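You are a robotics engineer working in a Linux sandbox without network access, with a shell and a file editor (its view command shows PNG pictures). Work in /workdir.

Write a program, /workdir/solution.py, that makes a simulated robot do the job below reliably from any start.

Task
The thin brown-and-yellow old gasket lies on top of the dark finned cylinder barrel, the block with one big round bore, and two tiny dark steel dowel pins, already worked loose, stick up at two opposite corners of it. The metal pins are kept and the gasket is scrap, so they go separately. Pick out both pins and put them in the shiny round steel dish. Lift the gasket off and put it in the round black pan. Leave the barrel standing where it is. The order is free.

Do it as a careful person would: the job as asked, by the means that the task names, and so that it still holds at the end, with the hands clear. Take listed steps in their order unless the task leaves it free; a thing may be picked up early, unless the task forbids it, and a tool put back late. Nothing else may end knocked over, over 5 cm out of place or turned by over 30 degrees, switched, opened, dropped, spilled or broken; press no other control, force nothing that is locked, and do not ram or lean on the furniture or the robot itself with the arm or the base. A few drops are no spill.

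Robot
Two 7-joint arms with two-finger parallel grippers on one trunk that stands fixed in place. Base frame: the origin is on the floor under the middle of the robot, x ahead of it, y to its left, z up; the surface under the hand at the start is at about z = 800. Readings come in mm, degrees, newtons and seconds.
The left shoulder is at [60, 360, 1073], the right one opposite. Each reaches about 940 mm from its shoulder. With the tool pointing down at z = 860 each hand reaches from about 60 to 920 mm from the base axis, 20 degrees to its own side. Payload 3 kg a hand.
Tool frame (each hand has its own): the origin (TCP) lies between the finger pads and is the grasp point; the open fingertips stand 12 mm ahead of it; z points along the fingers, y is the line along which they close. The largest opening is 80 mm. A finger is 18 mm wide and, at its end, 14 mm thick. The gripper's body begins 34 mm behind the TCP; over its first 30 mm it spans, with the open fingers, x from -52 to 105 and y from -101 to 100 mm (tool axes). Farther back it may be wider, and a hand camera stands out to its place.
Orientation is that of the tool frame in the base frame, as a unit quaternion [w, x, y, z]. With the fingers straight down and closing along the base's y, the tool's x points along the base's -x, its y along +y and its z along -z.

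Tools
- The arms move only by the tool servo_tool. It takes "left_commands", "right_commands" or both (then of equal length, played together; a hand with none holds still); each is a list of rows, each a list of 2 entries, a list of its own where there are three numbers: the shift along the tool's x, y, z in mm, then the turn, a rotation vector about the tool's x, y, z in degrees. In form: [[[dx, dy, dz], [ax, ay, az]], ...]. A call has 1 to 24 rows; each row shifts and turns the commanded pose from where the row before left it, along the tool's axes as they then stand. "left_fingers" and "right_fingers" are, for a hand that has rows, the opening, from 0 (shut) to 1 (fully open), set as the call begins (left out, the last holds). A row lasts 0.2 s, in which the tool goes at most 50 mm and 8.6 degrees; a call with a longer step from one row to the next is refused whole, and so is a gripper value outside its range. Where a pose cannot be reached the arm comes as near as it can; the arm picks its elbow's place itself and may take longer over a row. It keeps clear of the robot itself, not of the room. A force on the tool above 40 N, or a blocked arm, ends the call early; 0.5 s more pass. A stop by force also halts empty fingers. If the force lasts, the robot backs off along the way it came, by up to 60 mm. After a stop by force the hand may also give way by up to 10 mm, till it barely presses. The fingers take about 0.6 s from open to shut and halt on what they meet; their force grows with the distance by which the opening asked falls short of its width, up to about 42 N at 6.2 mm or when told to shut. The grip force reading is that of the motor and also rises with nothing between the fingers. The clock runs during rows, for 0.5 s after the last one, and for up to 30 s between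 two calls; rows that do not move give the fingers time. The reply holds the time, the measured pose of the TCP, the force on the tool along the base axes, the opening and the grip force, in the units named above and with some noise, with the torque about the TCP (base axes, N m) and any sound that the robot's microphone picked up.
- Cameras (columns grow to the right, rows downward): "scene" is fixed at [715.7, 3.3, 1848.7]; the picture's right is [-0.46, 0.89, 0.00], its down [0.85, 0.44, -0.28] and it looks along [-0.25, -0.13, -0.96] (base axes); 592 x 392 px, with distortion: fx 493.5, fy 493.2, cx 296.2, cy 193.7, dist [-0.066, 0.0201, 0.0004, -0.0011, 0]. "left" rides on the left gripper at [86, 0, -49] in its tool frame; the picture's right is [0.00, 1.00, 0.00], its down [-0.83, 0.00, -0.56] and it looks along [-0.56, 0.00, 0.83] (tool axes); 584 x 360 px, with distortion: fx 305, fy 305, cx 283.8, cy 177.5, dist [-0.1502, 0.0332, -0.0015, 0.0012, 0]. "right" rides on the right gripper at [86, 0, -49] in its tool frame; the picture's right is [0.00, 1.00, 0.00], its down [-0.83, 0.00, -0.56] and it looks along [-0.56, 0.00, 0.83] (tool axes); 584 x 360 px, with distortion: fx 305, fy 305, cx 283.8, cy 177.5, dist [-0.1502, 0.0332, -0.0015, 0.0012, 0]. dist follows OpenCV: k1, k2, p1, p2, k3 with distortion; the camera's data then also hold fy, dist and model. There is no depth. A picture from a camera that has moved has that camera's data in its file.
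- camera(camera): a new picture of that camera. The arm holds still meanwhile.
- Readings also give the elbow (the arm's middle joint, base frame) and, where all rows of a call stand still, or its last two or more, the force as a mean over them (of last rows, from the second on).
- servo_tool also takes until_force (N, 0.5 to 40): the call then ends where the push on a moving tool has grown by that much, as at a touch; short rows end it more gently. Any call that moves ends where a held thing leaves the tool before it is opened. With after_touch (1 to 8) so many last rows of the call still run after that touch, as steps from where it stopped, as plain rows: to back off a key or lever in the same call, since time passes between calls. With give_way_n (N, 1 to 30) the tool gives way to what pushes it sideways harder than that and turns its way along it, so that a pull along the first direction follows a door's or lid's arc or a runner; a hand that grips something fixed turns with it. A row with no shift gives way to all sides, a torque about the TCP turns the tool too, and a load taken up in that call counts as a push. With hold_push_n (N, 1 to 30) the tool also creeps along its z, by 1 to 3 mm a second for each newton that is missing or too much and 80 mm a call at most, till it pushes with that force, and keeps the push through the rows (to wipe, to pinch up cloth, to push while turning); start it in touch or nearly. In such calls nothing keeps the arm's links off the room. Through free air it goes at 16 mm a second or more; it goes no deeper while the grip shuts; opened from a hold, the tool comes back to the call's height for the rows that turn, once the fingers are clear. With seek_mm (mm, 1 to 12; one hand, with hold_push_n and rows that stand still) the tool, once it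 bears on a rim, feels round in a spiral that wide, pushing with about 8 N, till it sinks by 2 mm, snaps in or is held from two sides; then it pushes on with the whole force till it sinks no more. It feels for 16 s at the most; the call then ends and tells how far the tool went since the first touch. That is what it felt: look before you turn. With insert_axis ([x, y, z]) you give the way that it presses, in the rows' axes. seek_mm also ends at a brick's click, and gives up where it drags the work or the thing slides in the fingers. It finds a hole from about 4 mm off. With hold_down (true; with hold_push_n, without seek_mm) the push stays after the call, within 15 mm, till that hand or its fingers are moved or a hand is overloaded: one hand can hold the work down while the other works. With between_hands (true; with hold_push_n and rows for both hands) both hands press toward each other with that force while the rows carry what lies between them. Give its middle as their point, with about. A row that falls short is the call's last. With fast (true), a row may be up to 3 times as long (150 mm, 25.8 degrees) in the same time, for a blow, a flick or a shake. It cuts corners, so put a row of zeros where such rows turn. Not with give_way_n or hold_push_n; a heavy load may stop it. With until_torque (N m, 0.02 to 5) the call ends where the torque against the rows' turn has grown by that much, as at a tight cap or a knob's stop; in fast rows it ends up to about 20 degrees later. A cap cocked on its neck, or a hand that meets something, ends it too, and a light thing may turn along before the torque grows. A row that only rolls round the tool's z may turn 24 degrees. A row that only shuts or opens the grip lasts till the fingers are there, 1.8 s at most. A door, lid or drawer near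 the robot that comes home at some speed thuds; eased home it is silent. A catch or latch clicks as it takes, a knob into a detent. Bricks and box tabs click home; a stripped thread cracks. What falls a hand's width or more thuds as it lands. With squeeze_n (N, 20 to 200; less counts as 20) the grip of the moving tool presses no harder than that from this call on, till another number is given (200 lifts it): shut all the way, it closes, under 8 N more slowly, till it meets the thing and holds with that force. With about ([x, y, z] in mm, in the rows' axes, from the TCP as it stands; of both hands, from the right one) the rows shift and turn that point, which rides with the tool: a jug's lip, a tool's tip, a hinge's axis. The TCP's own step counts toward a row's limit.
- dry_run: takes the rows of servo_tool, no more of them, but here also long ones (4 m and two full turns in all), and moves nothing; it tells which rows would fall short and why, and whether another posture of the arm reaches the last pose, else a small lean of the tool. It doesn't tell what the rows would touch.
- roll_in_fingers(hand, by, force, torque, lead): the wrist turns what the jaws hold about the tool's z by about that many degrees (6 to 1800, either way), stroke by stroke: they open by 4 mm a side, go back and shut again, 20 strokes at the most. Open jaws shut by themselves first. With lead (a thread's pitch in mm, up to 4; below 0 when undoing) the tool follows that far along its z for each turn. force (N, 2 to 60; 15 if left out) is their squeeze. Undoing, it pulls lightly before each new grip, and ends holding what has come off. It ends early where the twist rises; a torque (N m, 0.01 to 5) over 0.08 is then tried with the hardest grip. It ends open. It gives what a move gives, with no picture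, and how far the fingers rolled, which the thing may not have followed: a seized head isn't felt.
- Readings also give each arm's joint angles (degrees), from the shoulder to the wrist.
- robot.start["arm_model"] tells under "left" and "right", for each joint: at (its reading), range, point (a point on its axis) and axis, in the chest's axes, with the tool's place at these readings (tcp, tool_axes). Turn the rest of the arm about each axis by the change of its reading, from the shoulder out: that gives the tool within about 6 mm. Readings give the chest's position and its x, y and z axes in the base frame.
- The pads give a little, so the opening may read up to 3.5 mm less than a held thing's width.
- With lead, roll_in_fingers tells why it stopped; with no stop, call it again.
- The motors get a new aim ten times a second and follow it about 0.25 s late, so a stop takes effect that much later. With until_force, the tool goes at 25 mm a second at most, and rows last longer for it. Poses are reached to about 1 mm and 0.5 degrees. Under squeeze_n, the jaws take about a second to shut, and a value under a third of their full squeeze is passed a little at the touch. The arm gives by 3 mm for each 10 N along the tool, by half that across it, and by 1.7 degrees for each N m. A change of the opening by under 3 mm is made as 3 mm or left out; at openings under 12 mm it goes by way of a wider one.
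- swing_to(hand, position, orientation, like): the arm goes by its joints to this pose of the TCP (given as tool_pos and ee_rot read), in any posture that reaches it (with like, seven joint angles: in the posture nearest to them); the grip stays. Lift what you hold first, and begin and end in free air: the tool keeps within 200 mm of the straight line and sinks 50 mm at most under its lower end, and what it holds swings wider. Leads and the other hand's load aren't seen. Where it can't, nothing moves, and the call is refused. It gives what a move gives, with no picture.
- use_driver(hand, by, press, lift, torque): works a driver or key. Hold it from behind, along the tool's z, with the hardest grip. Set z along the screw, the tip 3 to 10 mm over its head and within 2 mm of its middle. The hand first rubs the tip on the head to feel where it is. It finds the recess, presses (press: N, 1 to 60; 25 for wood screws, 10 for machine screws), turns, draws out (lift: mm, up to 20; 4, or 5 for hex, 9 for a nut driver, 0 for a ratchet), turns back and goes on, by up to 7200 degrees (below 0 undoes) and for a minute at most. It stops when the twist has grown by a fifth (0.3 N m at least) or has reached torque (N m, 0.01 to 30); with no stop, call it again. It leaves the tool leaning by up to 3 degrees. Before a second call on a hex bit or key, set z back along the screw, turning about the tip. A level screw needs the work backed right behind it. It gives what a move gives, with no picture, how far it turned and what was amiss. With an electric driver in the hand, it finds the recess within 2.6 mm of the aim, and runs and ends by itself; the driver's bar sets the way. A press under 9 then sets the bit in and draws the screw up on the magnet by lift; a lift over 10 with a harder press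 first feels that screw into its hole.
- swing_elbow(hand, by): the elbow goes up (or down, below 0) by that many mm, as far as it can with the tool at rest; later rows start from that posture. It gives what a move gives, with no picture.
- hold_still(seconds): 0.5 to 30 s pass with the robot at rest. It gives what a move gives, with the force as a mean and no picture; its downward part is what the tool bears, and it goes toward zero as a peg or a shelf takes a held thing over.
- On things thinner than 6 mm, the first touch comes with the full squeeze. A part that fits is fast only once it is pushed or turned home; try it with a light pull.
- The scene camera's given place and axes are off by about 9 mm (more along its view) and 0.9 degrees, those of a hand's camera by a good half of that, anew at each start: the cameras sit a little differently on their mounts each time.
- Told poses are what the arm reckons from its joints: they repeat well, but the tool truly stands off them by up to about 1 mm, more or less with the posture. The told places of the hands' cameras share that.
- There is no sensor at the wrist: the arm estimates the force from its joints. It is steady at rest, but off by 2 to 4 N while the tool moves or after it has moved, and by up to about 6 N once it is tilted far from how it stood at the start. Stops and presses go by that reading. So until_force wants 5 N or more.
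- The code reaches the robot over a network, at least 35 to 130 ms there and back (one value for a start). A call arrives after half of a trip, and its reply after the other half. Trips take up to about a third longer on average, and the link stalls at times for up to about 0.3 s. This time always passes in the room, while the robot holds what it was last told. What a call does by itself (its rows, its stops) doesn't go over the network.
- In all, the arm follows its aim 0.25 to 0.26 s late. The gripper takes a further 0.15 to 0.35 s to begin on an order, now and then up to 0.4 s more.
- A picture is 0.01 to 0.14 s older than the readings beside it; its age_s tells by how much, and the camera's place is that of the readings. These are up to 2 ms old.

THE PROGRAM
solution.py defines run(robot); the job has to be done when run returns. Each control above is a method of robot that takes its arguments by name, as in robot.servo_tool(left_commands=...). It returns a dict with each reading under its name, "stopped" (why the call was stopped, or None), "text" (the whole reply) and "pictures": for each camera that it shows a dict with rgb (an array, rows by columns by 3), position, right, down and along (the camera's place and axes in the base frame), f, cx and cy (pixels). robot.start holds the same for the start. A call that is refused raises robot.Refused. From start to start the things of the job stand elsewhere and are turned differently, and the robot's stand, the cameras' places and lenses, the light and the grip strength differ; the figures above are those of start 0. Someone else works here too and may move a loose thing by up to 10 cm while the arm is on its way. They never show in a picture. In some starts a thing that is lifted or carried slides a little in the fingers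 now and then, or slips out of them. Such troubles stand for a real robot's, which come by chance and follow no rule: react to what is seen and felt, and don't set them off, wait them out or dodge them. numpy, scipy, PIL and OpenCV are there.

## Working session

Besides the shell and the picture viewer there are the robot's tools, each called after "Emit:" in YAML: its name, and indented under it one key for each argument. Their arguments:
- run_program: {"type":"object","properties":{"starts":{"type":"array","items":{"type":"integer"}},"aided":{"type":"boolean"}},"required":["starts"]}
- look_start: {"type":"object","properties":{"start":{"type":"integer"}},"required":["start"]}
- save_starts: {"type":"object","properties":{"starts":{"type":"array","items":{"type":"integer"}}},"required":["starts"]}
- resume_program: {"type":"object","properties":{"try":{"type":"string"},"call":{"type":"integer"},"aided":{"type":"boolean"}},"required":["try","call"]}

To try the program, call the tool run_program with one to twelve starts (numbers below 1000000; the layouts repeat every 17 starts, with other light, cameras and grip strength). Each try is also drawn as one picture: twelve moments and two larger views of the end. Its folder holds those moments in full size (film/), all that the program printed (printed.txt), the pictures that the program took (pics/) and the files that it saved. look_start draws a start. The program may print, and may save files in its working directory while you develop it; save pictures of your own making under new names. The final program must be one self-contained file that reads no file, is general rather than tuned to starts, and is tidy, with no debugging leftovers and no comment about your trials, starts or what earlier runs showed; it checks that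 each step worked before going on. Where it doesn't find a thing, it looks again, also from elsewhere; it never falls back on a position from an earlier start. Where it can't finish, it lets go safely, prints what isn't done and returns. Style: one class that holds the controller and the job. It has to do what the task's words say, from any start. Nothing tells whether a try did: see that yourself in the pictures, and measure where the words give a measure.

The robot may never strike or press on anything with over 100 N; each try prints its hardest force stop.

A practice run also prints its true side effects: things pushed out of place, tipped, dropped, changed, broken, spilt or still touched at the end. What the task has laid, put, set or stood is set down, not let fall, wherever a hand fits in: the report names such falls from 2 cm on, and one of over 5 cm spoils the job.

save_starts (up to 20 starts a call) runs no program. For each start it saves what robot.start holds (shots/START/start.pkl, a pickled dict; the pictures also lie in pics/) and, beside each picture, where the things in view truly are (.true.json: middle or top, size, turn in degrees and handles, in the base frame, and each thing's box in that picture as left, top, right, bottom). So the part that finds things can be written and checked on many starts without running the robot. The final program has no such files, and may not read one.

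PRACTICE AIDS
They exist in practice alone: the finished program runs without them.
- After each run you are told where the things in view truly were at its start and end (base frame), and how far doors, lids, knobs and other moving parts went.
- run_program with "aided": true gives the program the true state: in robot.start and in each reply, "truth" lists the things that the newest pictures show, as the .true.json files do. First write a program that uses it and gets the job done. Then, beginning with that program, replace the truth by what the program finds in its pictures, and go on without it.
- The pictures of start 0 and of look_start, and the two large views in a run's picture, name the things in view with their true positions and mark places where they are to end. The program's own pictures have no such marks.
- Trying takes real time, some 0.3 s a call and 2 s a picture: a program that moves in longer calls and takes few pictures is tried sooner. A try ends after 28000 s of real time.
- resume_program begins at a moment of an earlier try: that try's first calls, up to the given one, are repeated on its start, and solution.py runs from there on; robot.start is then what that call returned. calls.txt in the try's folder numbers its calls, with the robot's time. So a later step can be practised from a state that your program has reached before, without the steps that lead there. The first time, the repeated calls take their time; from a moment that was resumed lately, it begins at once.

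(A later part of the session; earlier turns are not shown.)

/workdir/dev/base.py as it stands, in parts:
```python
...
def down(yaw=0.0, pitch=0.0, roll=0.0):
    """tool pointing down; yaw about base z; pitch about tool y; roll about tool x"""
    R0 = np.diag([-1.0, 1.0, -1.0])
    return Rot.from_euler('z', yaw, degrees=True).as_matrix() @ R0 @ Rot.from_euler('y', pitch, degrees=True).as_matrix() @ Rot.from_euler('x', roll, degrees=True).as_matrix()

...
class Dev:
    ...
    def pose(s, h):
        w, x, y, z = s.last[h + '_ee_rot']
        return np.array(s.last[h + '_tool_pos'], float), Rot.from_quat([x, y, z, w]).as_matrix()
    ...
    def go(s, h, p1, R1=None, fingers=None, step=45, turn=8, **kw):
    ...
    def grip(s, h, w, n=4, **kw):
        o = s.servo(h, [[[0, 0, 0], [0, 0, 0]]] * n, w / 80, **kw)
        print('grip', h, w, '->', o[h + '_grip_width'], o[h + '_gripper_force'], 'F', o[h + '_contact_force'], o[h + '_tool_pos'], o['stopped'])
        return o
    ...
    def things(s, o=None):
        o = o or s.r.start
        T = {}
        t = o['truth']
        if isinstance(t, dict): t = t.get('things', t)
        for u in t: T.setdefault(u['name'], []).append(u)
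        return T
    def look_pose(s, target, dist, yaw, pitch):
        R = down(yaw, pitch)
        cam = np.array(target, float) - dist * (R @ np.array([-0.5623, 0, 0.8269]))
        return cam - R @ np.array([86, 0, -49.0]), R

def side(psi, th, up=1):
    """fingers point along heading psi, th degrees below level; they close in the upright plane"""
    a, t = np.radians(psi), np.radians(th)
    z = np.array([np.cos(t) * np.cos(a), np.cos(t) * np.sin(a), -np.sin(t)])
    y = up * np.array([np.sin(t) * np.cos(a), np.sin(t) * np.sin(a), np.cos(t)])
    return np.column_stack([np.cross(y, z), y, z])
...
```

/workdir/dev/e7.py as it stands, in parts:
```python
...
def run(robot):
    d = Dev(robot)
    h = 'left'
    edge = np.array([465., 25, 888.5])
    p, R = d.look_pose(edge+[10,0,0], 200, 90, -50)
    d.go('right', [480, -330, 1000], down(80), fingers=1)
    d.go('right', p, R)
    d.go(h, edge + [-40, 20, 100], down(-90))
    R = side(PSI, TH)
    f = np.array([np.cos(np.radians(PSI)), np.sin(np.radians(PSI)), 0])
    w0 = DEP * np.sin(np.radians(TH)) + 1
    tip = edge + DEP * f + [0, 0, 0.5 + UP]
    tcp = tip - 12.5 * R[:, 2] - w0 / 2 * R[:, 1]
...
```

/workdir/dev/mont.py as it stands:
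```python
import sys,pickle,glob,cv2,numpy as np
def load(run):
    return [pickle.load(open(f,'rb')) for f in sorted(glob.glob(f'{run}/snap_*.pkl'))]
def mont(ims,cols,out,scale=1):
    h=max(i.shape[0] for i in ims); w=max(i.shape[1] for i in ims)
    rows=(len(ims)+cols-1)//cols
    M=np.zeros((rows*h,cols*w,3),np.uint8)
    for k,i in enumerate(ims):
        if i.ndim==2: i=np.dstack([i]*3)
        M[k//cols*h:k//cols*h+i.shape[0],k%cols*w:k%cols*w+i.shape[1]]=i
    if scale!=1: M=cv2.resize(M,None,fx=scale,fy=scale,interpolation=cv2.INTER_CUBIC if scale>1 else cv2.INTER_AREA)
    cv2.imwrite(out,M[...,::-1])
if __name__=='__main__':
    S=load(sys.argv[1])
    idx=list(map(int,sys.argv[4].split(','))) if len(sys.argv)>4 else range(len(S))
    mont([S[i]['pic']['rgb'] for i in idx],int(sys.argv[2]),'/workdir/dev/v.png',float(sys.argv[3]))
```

View /workdir/dev/v.png

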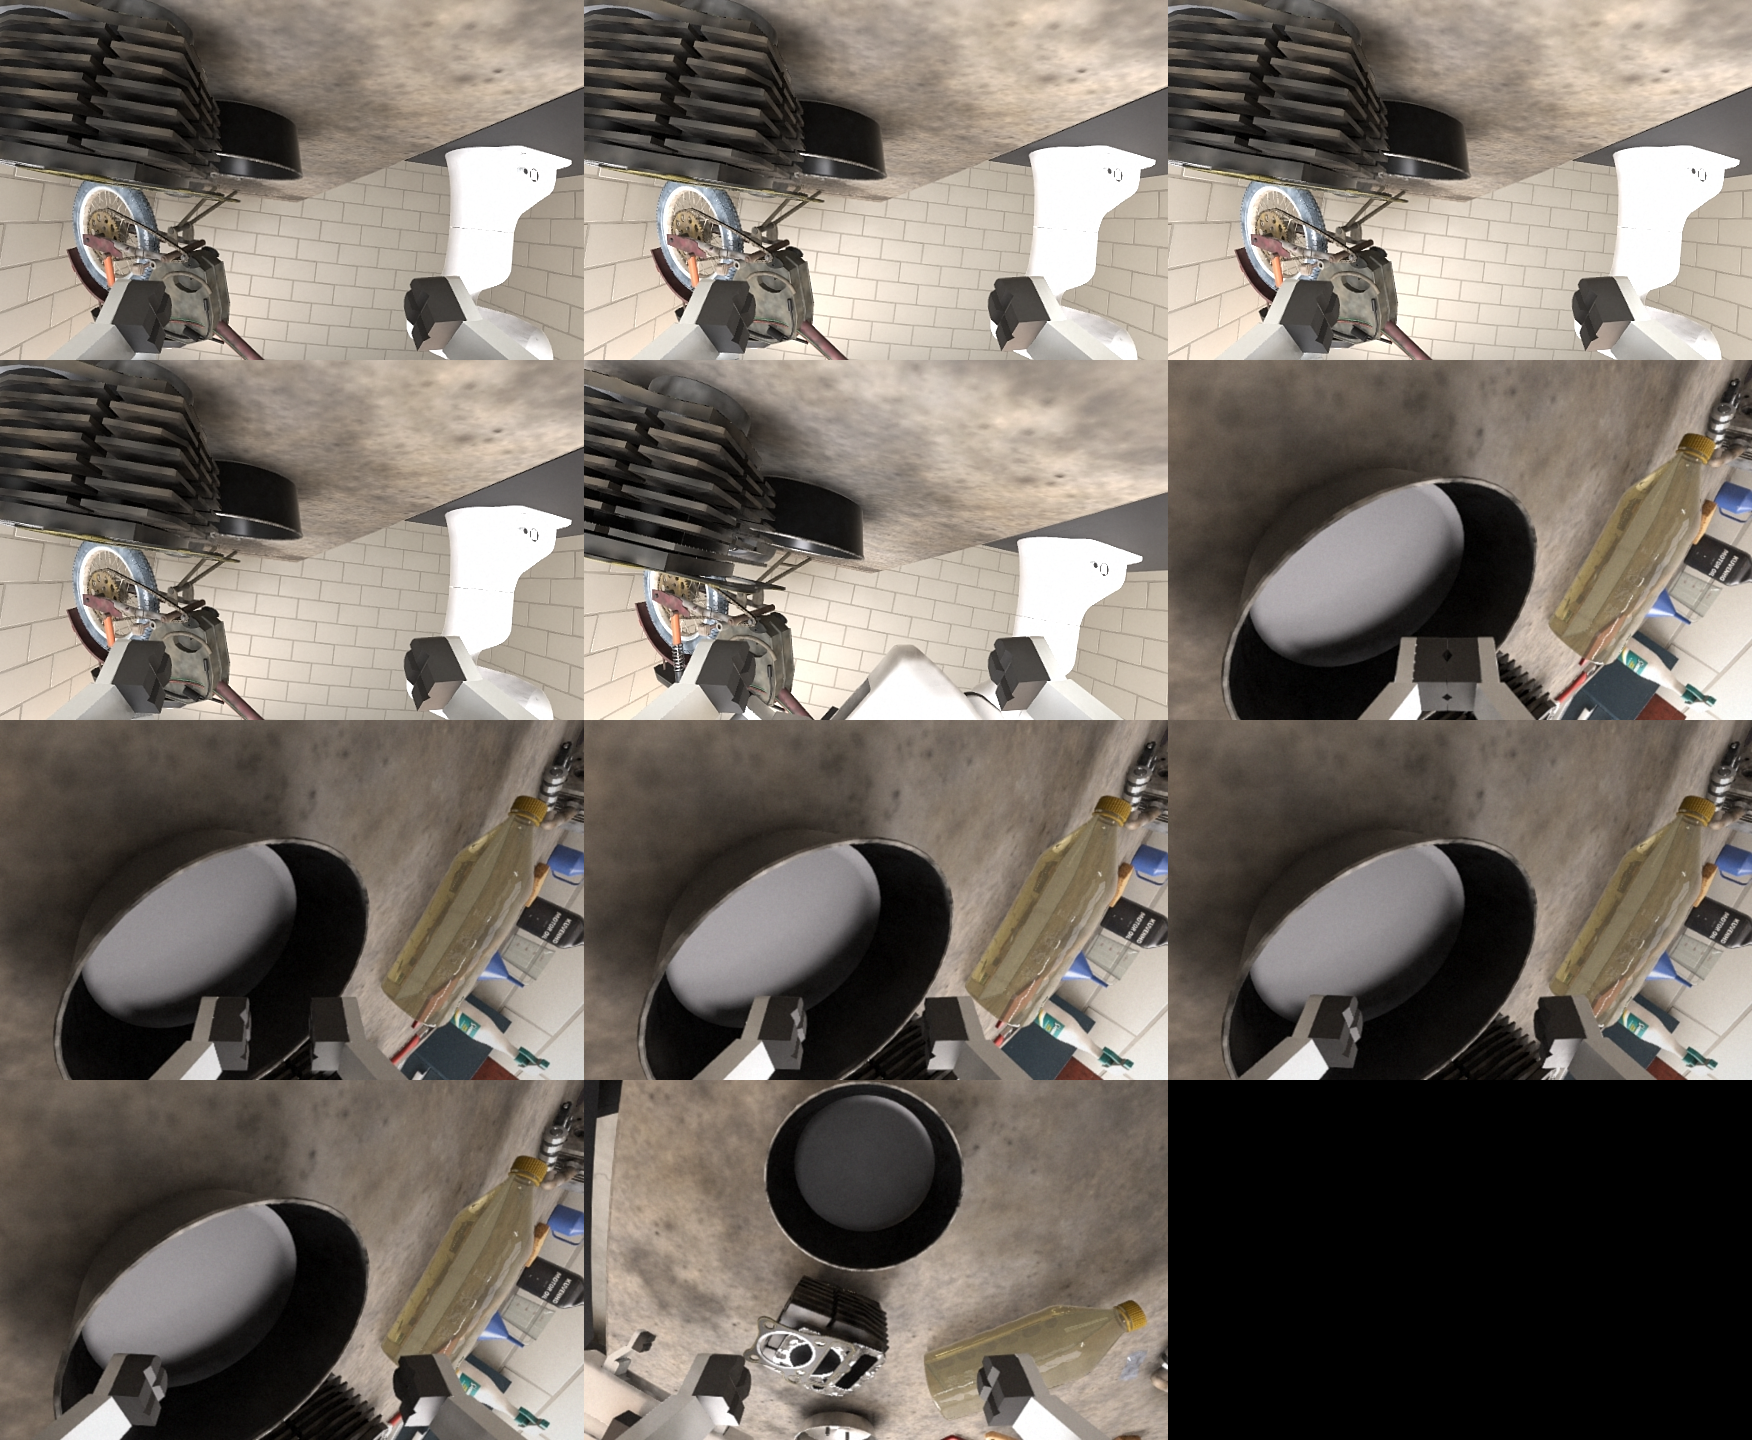

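```bash
cd /workdir; sed -i 's/edge+\[10,0,0\], 200, 90, -50/edge+[10,0,0], 330, 90, -50/' dev/e7.py; cat dev/base.py dev/e7.py > solution.py
```

```text
(no output)
```

Emit:
resume_program:
  try: "006_start0"
  call: 48
  aided: true

```text
start 0: the program ran to its end; ended at 114 s after 37 calls; force stops 0; side effects: none; picture: runs/009_start0/film.png
truly, at the start (base frame, mm): dowel pin middle [545.0, -30.0, 896.0], turned -90.0 degrees; steel parts dish middle [684.0, -271.0, 821.0], turned -70.0 degrees; dowel pin middle [515.0, 30.0, 896.0], turned -90.0 degrees; old head gasket middle [545.0, -6.0, 889.0], turned -90.0 degrees; drain pan middle [493.0, 160.0, 826.0], turned 96.0 degrees; cylinder barrel middle [540.0, -2.0, 844.0], turned -90.0 degrees; petrol bottle middle [782.0, 79.0, 843.0], turned 149.0 degrees
truly, at the end (base frame, mm): dowel pin middle [664.0, -271.0, 821.0], turned -121.0 degrees; steel parts dish middle [684.0, -271.0, 821.0], turned -70.0 degrees; dowel pin middle [704.0, -271.0, 821.0], turned -141.0 degrees; old head gasket middle [493.0, 155.0, 805.0], turned -91.0 degrees; drain pan middle [493.0, 160.0, 826.0], turned 96.0 degrees; cylinder barrel middle [540.0, -2.0, 844.0], turned -90.0 degrees; petrol bottle middle [782.0, 79.0, 843.0], turned 149.0 degrees; bottle cap middle [847.0, 188.0, 843.0], turned 149.0 degrees; air filter box middle [684.0, 488.0, 843.0], turned -90.0 degrees
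 [804.0, 889.0] [92.0, 102.0, 1.0]
    drain pan [493.0, 160.0, 826.0] 96.0 0 [800.0, 853.0] [152.0, 148.0, 53.0]
grip left 20 -> 19.8 0.0 F [2.4, 0.2, -0.2] [483.3, 186.2, 887.5] None
    old head gasket [507.0, 154.0, 841.0] -95.0 48 [798.0, 885.0] [92.0, 102.0, 1.0]
    drain pan [493.0, 160.0, 826.0] 96.0 0 [800.0, 853.0] [152.0, 148.0, 53.0]
grip left 40 -> 40.0 0.1 F [2.5, 0.4, -0.2] [483.3, 186.2, 887.5] None
    old head gasket [504.0, 154.0, 837.0] -96.0 42 [797.0, 878.0] [92.0, 102.0, 1.0]
    drain pan [493.0, 160.0, 826.0] 96.0 0 [800.0, 853.0] [152.0, 148.0, 53.0]
grip left 60 -> 60.2 0.0 F [2.4, 0.2, -0.2] [483.2, 186.2, 887.5] None
    old head gasket [501.0, 155.0, 833.0] -95.0 35 [798.0, 868.0] [92.0, 102.0, 1.0]
    drain pan [493.0, 160.0, 826.0] 96.0 0 [800.0, 853.0] [152.0, 148.0, 53.0]
grip left 80 -> 80.0 0.0 F [2.4, 0.3, -0.2] [483.2, 186.2, 887.5] None
    old head gasket [499.0, 156.0, 829.0] -94.0 29 [799.0, 858.0] [92.0, 102.0, 1.0]
    drain pan [493.0, 160.0, 826.0] 96.0 0 [800.0, 853.0] [152.0, 148.0, 53.0]
go left [480.5 186.  890.3] err [-0.6  0.2  0.1] rot 0.44 F [2.7, -0.4, -1.1] w 80.0 0.0 None t 107.3 []
    old head gasket [493.0, 155.0, 805.0] -91.0 0 [804.0, 805.0] [92.0, 102.0, 1.0]
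    drain pan [493.0, 160.0, 826.0] 96.0 0 [800.0, 853.0] [152.0, 148.0, 53.0]
go left [477.5 186.  894.4] err [ 0.7  0.  -0.3] rot 0.53 F [1.6, -0.7, -0.2] w 80.0 0.0 None t 108.2 []
    old head gasket [493.0, 155.0, 805.0] -91.0 0 [804.0, 805.0] [92.0, 102.0, 1.0]
    drain pan [493.0, 160.0, 826.0] 96.0 0 [800.0, 853.0] [152.0, 148.0, 53.0]
go left [474.6 186.  898.4] err [-0.4  0.  -0.3] rot 0.41 F [2.7, -0.4, 1.0] w 80.0 0.1 None t 109.2 []
    old head gasket [493.0, 155.0, 805.0] -91.0 0 [804.0, 805.0] [92.0, 102.0, 1.0]
    drain pan [493.0, 160.0, 826.0] 96.0 0 [800.0, 853.0] [152.0, 148.0, 53.0]
go left [471.6 186.  902.5] err [ 0.4 -0.6  0.5] rot 0.52 F [2.9, -0.1, -0.6] w 80.0 0.1 None t 110.2 []
    old head gasket [493.0, 155.0, 805.0] -91.0 0 [804.0, 805.0] [92.0, 102.0, 1.0]
    drain pan [493.0, 160.0, 826.0] 96.0 0 [800.0, 853.0] [152.0, 148.0, 53.0]
go left [ 471.6  186.  1002.5] err [-0.4  0.9 -1.1] rot 0.25 F [3.2, 0.5, -0.8] w 80.0 0.1 None t 112.2 []
go left [ 493.  160. 1020.] err [ 0.7 -0.6  1.4] rot 0.43 F [-1.1, 0.1, -0.1] w 80.0 0.1 None t 114.0 []
    old head gasket [493.0, 155.0, 805.0] -91.0 0 [804.0, 805.0] [92.0, 102.0, 1.0]
    drain pan [493.0, 160.0, 826.0] 96.0 0 [800.0, 853.0] [152.0, 148.0, 53.0]
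```

```bash
cd /workdir; cat runs/009_start0/printed.txt | grep -v "drain pan" | cut -c1-130;  python3 - <<'E'
import sys; sys.path.insert(0,'dev')
from mont import *
S=load('runs/009_start0')
ims=[cv2.resize(s['pic']['rgb'][110:230,185:380],(584,360),interpolation=cv2.INTER_CUBIC) if s['cam']=='right' else s['pic']['rgb'] for s in S]
mont(ims,3,'dev/v.png')
E
```

```text
go right [ 480. -330. 1000.] err [-0.2  0.1  0. ] rot 0.45 F [-0.9, -0.3, 0.0] w 80.0 0.0 None t 69.2 []
go right [ 475.  -210.5  956.1] err [ 1.1 -0.   1.3] rot 0.53 F [-2.7, 1.9, 2.4] w 80.0 0.0 None t 71.2 []
go left [425.   45.  988.5] err [ 0.5  0.3 -0.9] rot 0.16 F [0.8, 0.0, -0.2] w 40.0 0.0 None t 74.2 []
go left [437.9  25.  943.4] err [0.1 0.7 0.5] rot 0.45 F [3.4, -1.2, 0.2] w 30.1 0.1 None t 76.3 []
go left [442.9  25.  893.4] err [ 0.2 -0.1  0.4] rot 0.26 F [3.5, -0.5, 0.6] w 30.1 0.2 None t 77.7 []
go left [467.9  25.  893.4] err [-0.1 -0.2 -1.1] rot 0.19 F [3.5, -0.6, 0.1] w 30.1 0.1 None t 79.7 []
    old head gasket [516.0, -6.0, 889.0] -88.0 0 [888.0, 889.0] [92.0, 102.0, 1.0]
    cylinder barrel [540.0, -2.0, 844.0] -90.0 0 [800.0, 888.0] [108.0, 111.0, 88.0]
grip left 20 -> 18.9 0.2 F [3.5, -0.4, -0.1] [467.9, 25.1, 892.7] None
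    old head gasket [516.0, -6.0, 889.0] -88.0 0 [888.0, 889.0] [92.0, 102.0, 1.0]
grip left 13 -> 12.2 0.1 F [3.4, -0.4, 0.0] [467.9, 25.1, 892.7] None
    old head gasket [516.0, -6.0, 889.0] -88.0 0 [888.0, 889.0] [92.0, 102.0, 1.0]
grip left 0 -> 7.0 23.6 F [4.5, -0.1, 2.4] [468.0, 24.8, 894.5] None
    old head gasket [517.0, -6.0, 890.0] -88.0 2 [888.0, 892.0] [92.0, 102.0, 1.0]
    cylinder barrel [540.0, -2.0, 844.0] -90.0 0 [800.0, 888.0] [108.0, 111.0, 88.0]
go left [467.9  25.  908.4] err [ 0.2 -0.5 -0.7] rot 0.61 F [4.5, -0.3, 2.9] w 5.1 20.3 None t 88.1 []
    old head gasket [517.0, -7.0, 897.0] -88.0 10 [887.0, 906.0] [92.0, 102.0, 1.0]
go left [467.9  25.  928.4] err [-0.3 -0.1 -0.4] rot 0.26 F [3.8, 0.0, 2.0] w 1.9 18.0 None t 89.9 []
    old head gasket [514.0, -6.0, 908.0] -89.0 23 [888.0, 928.0] [92.0, 102.0, 1.0]
go left [467.9  25.  973.4] err [ 0.1  0.8 -0.6] rot 0.59 F [3.0, -0.3, -1.3] w 1.0 18.4 None t 92.9 []
    old head gasket [511.0, -6.0, 947.0] -89.0 31 [920.0, 974.0] [92.0, 102.0, 1.0]
go left [ 468.    25.8 1012.8] err [ 0.2 -0.4  0.3] rot 0.11 F [1.8, -1.0, -0.3] w 1.0 18.7 None t 94.2 []
go left [ 483.4  186.  1000. ] err [-0.6 -0.5 -0.1] rot 0.30 F [2.4, -1.5, -0.2] w 1.0 18.8 None t 96.6 []
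go left [483.4 186.  901.3] err [0.2 0.  0.1] rot 0.34 F [2.1, -0.2, 0.7] w 1.0 18.7 None t 98.2 []
    old head gasket [513.0, 155.0, 860.0] -89.0 54 [818.0, 903.0] [92.0, 102.0, 1.0]
go left [483.4 186.  887.3] err [-0.1  0.   0.2] rot 0.26 F [2.3, 0.4, 0.6] w 1.0 18.3 None t 100.4 []
    old head gasket [513.0, 155.0, 847.0] -89.0 54 [804.0, 889.0] [92.0, 102.0, 1.0]
grip left 20 -> 19.8 0.0 F [2.4, 0.2, -0.2] [483.3, 186.2, 887.5] None
    old head gasket [507.0, 154.0, 841.0] -95.0 48 [798.0, 885.0] [92.0, 102.0, 1.0]
grip left 40 -> 40.0 0.1 F [2.5, 0.4, -0.2] [483.3, 186.2, 887.5] None
    old head gasket [504.0, 154.0, 837.0] -96.0 42 [797.0, 878.0] [92.0, 102.0, 1.0]
grip left 60 -> 60.2 0.0 F [2.4, 0.2, -0.2] [483.2, 186.2, 887.5] None
    old head gasket [501.0, 155.0, 833.0] -95.0 35 [798.0, 868.0] [92.0, 102.0, 1.0]
grip left 80 -> 80.0 0.0 F [2.4, 0.3, -0.2] [483.2, 186.2, 887.5] None
    old head gasket [499.0, 156.0, 829.0] -94.0 29 [799.0, 858.0] [92.0, 102.0, 1.0]
go left [480.5 186.  890.3] err [-0.6  0.2  0.1] rot 0.44 F [2.7, -0.4, -1.1] w 80.0 0.0 None t 107.3 []
    old head gasket [493.0, 155.0, 805.0] -91.0 0 [804.0, 805.0] [92.0, 102.0, 1.0]
go left [477.5 186.  894.4] err [ 0.7  0.  -0.3] rot 0.53 F [1.6, -0.7, -0.2] w 80.0 0.0 None t 108.2 []
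    old head gasket [493.0, 155.0, 805.0] -91.0 0 [804.0, 805.0] [92.0, 102.0, 1.0]
go left [474.6 186.  898.4] err [-0.4  0.  -0.3] rot 0.41 F [2.7, -0.4, 1.0] w 80.0 0.1 None t 109.2 []
    old head gasket [493.0, 155.0, 805.0] -91.0 0 [804.0, 805.0] [92.0, 102.0, 1.0]
go left [471.6 186.  902.5] err [ 0.4 -0.6  0.5] rot 0.52 F [2.9, -0.1, -0.6] w 80.0 0.1 None t 110.2 []
    old head gasket [493.0, 155.0, 805.0] -91.0 0 [804.0, 805.0] [92.0, 102.0, 1.0]
go left [ 471.6  186.  1002.5] err [-0.4  0.9 -1.1] rot 0.25 F [3.2, 0.5, -0.8] w 80.0 0.1 None t 112.2 []
go left [ 493.  160. 1020.] err [ 0.7 -0.6  1.4] rot 0.43 F [-1.1, 0.1, -0.1] w 80.0 0.1 None t 114.0 []
    old head gasket [493.0, 155.0, 805.0] -91.0 0 [804.0, 805.0] [92.0, 102.0, 1.0]
```

View /workdir/dev/v.png

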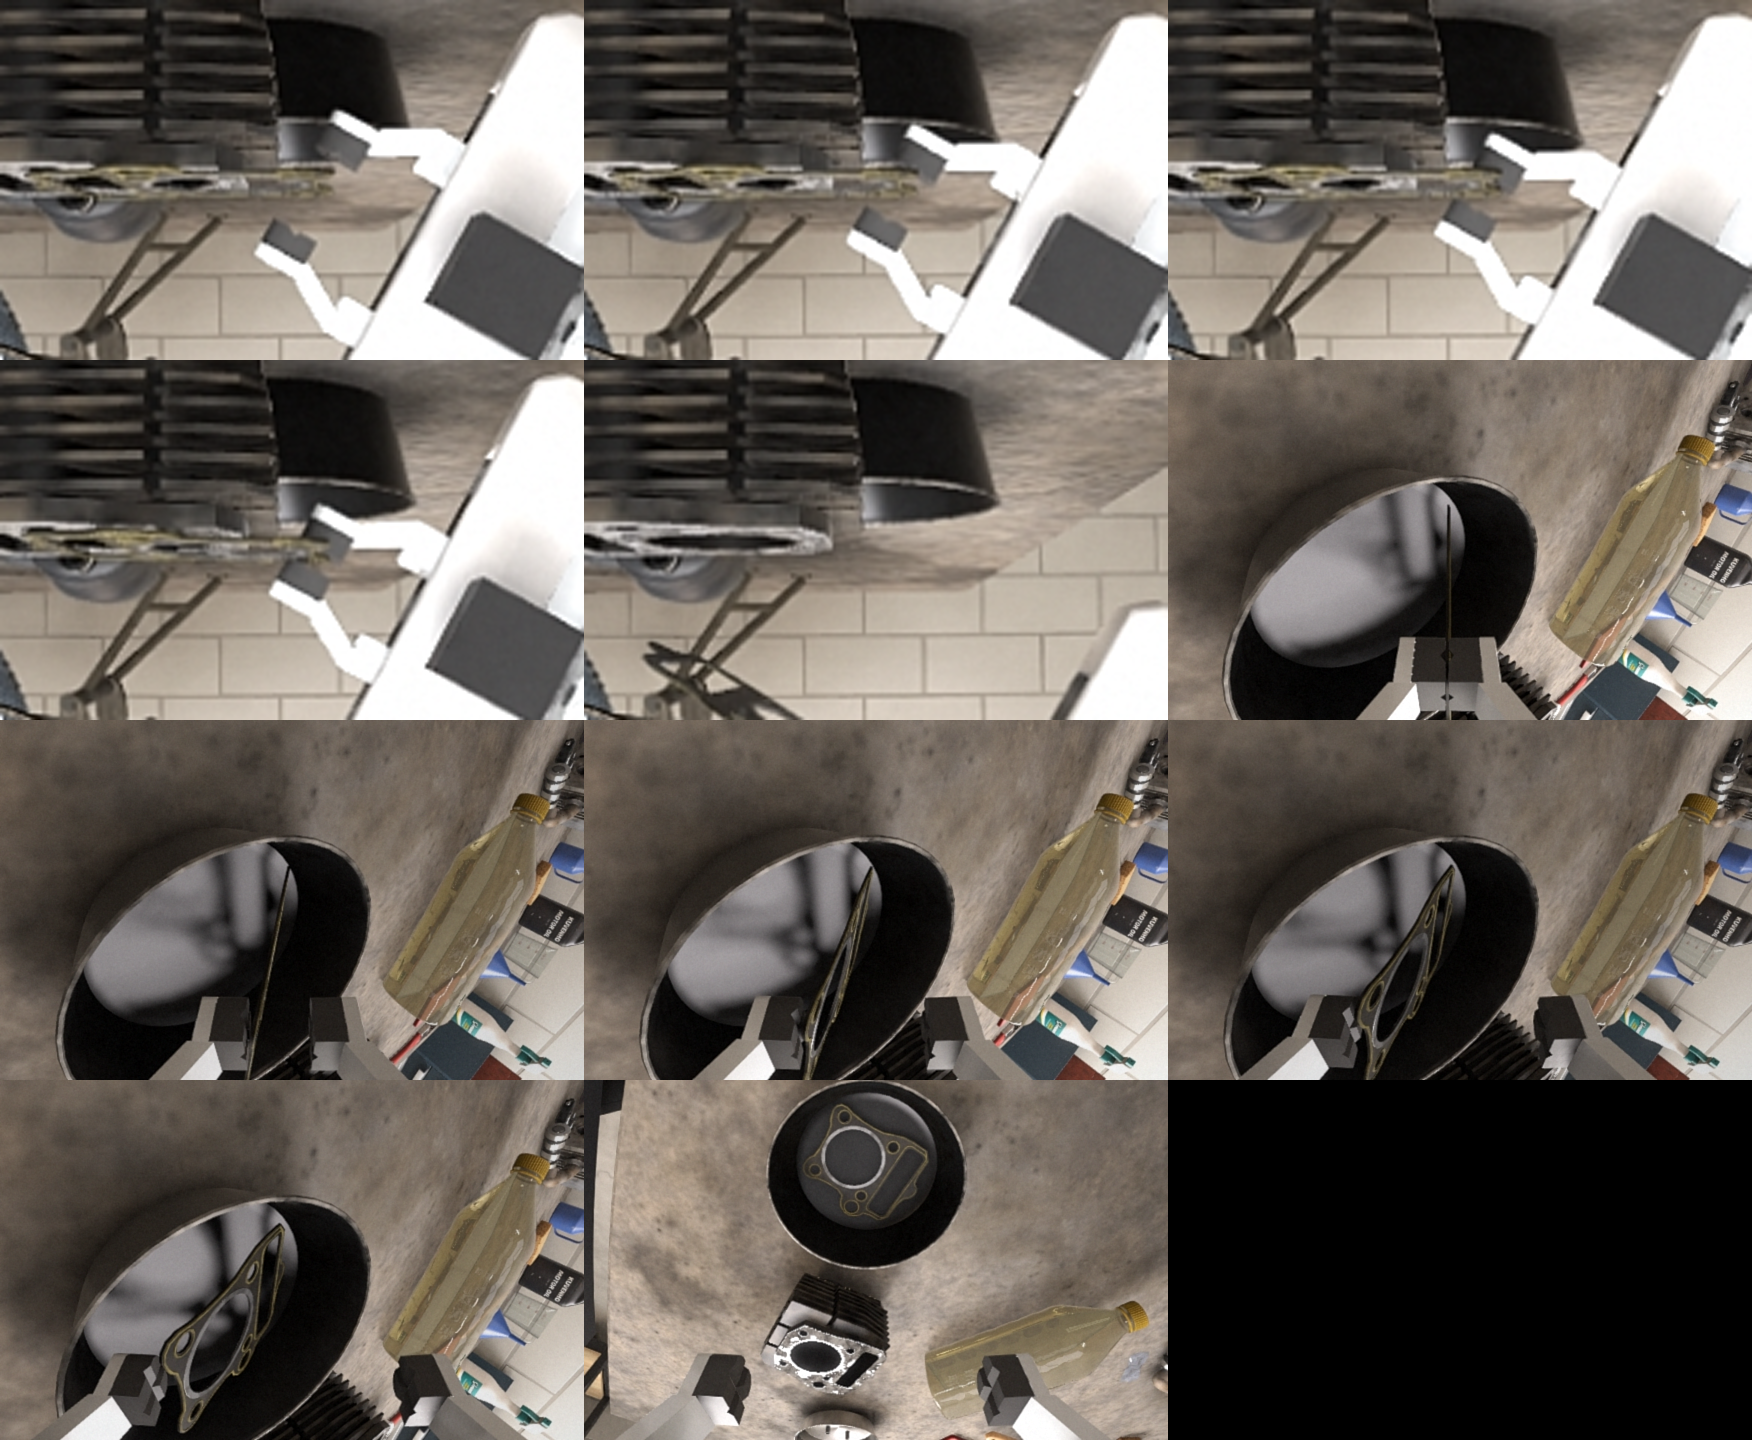

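```bash
cd /workdir; cat > dev/e8.py <<'E'
class D2(Dev):
    def __init__(s, robot):
        Dev.__init__(s, robot); s.T = {}; s.seen = {}; s.upd(robot.start)
    def upd(s, o):
        for k, v in s.things(o).items():
            if k == 'dowel pin':
                key = sorted((t['centre'], t['tilt']) for t in v)
            else: key = (v[0]['centre'], v[0]['yaw'], v[0]['tilt'])
            s.T[k] = v
            if s.seen.get(k) != key and any(n in k for n in ('gasket', 'barrel', 'pin', 'dish', 'pan')): print('   *', k, key)
            s.seen[k] = key
        return o
    def servo(s, *a, **k): return s.upd(Dev.servo(s, *a, **k))
    def snap(s, *a): return s.upd(Dev.snap(s, *a))
    def C(s, n): return np.array(s.T[n][0]['centre'])
    def look(s, h, tgt, dist, yaw, pitch, tag):
        p, R = s.look_pose(tgt, dist, yaw, pitch)
        s.go(h, p, R); s.servo(h, [[[0,0,0],[0,0,0]]]); return s.snap(h, tag)
def run(robot):
    d = D2(robot); C = d.C
    for h, sg in (('left', 1), ('right', -1)):
        d.go(h, [580, sg * 270, 1160], down(0, 26))
    for h in ('left', 'right'): d.snap(h, 'survey')
    d.go('left', [420, 470, 1150], down(-20))
    h = 'right'
    for dist, yaw, pitch in ((230, 0, 30), (150, 0, 0), (150, 90, 25), (150, 45, 0)):
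        d.look(h, C('old head gasket'), dist, yaw, pitch, 'cal')
    for k in range(2):
        g = C('old head gasket')
        pin = g + [(0, -24, 7), (-30, 36, 7)][k]
        R = down(45)
        d.go(h, [pin[0], pin[1], 950], R, fingers=26/80)
        d.snap(h, 'overpin')
        pin = min([np.array(t['centre']) for t in d.T['dowel pin']], key=lambda p: np.linalg.norm(p - pin))
        d.go(h, [pin[0], pin[1], 914], R)
        d.go(h, [pin[0], pin[1], 904], R, step=5)
        d.grip(h, 0, 4, squeeze_n=20)
        d.go(h, [pin[0], pin[1], 925], R, step=5)
        dish = C('steel parts dish')
        R = down(10)
        d.go(h, [dish[0], dish[1], 930], R, step=25)
        d.snap(h, 'dishheld')
        dish = C('steel parts dish')
        d.go(h, [dish[0] + 20*(2*k-1), dish[1], 925], R, step=25)
        d.go(h, [dish[0] + 20*(2*k-1), dish[1], 835], R, step=25)
        o = d.go(h, [dish[0] + 20*(2*k-1), dish[1], 820], R, step=2, until_force=5)
        d.grip(h, 26, 3)
        d.go(h, [dish[0] + 20*(2*k-1), dish[1], 930], R, step=25)
        d.snap(h, 'dishpins')
        d.go(h, [dish[0], dish[1], 960], R, step=25)
    d.look(h, C('steel parts dish'), 220, 10, 20, 'dishpins')
    d.go(h, [420, -470, 1150], down(20))
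    h = 'left'
    d.look(h, C('drain pan'), 260, -20, 20, 'pan')
    for dist, yaw, pitch in ((230, 0, 30), (150, -90, 25), (150, -45, 0), (150, 0, 0)):
        d.look(h, C('old head gasket'), dist, yaw, pitch, 'cal')
    R = down(0)
    b = C('cylinder barrel') + [-10, 2, 45]
    g = C('old head gasket')
    for k in range(4):
        need = g[0] - 15 - (b[0] - 31)
        if need < 2.5: break
        c = g + [-15 + 24, 6, 0]
        d.go(h, c + [0, 0, 18], R, fingers=40/80)
        o = d.go(h, c + [0, 0, 8], R, step=1.5, until_force=5)
        n = min(20, int(np.ceil(need / 1.5)))
        o = d.servo(h, [[[0,0,0],[0,0,0]]]*4+[[[need / n,0,0],[0,0,0]]]*n, hold_push_n=9)
        print('drag', need, o['left_tool_pos'], o['left_contact_force'], o['stopped'])
        d.snap(h, 'pressing')
        p, _ = d.pose(h)
        d.go(h, p + [0,0,55], R, step=15)
        d.snap(h, 'dragged')
        g = C('old head gasket')
    edge = g + [-50.5, 31, -0.5]
    PSI, TH, DEP, UP = 0, 30, 20, 2.5
    if np.linalg.norm(C('steel parts dish')[:2] - edge[:2] + [100, 0]) < 140: PSI = -28
    d.go(h, edge + [-40, 20, 100], down(-90))
    R = side(PSI, TH)
    f = np.array([np.cos(np.radians(PSI)), np.sin(np.radians(PSI)), 0])
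    w0 = 17 * np.tan(np.radians(TH)) + 1
    tip = edge + DEP * f + [0, 0, 0.5 + UP]
    tcp = tip - 12.5 * R[:, 2] - w0 / 2 * R[:, 1]
    d.go(h, tcp - 30 * f + [0, 0, 50], R, fingers=30/80)
    d.go(h, tcp - 25 * f, R, step=15)
    d.go(h, tcp, R, step=4, until_force=6)
    d.snap(h, 'inserted')
    d.grip(h, 0, 3, squeeze_n=20)
    d.go(h, tcp + [0, 0, 70], R, step=5)
    d.snap(h, 'held')
    pan = C('drain pan')
    R = side(PSI, 54)
    d.go(h, d.pose(h)[0] + [0, 0, 40], R, step=20)
    far = np.array([pan[0], pan[1], 805.]) + 48 * f
    tcp = far - 96 * R[:, 2] + (26 if PSI == 0 else 5) * R[:, 0]
    d.go(h, [tcp[0], tcp[1], 1000], R, step=20)
    d.snap(h, 'overpan')
    d.go(h, tcp + [0, 0, 15], R, step=20)
    d.go(h, tcp + [0, 0, 1], R, step=2, until_force=5)
    for w in (40, 80): d.grip(h, w, 2)
    d.go(h, tcp - 15 * R[:, 2], R, step=3)
    d.go(h, tcp - 15 * R[:, 2] + [0, 0, 120], R, step=15)
    d.look(h, C('drain pan'), 220, -60, 20, 'panend')
E
cat dev/base.py dev/e8.py > solution.py
```

```text
(no output)
```

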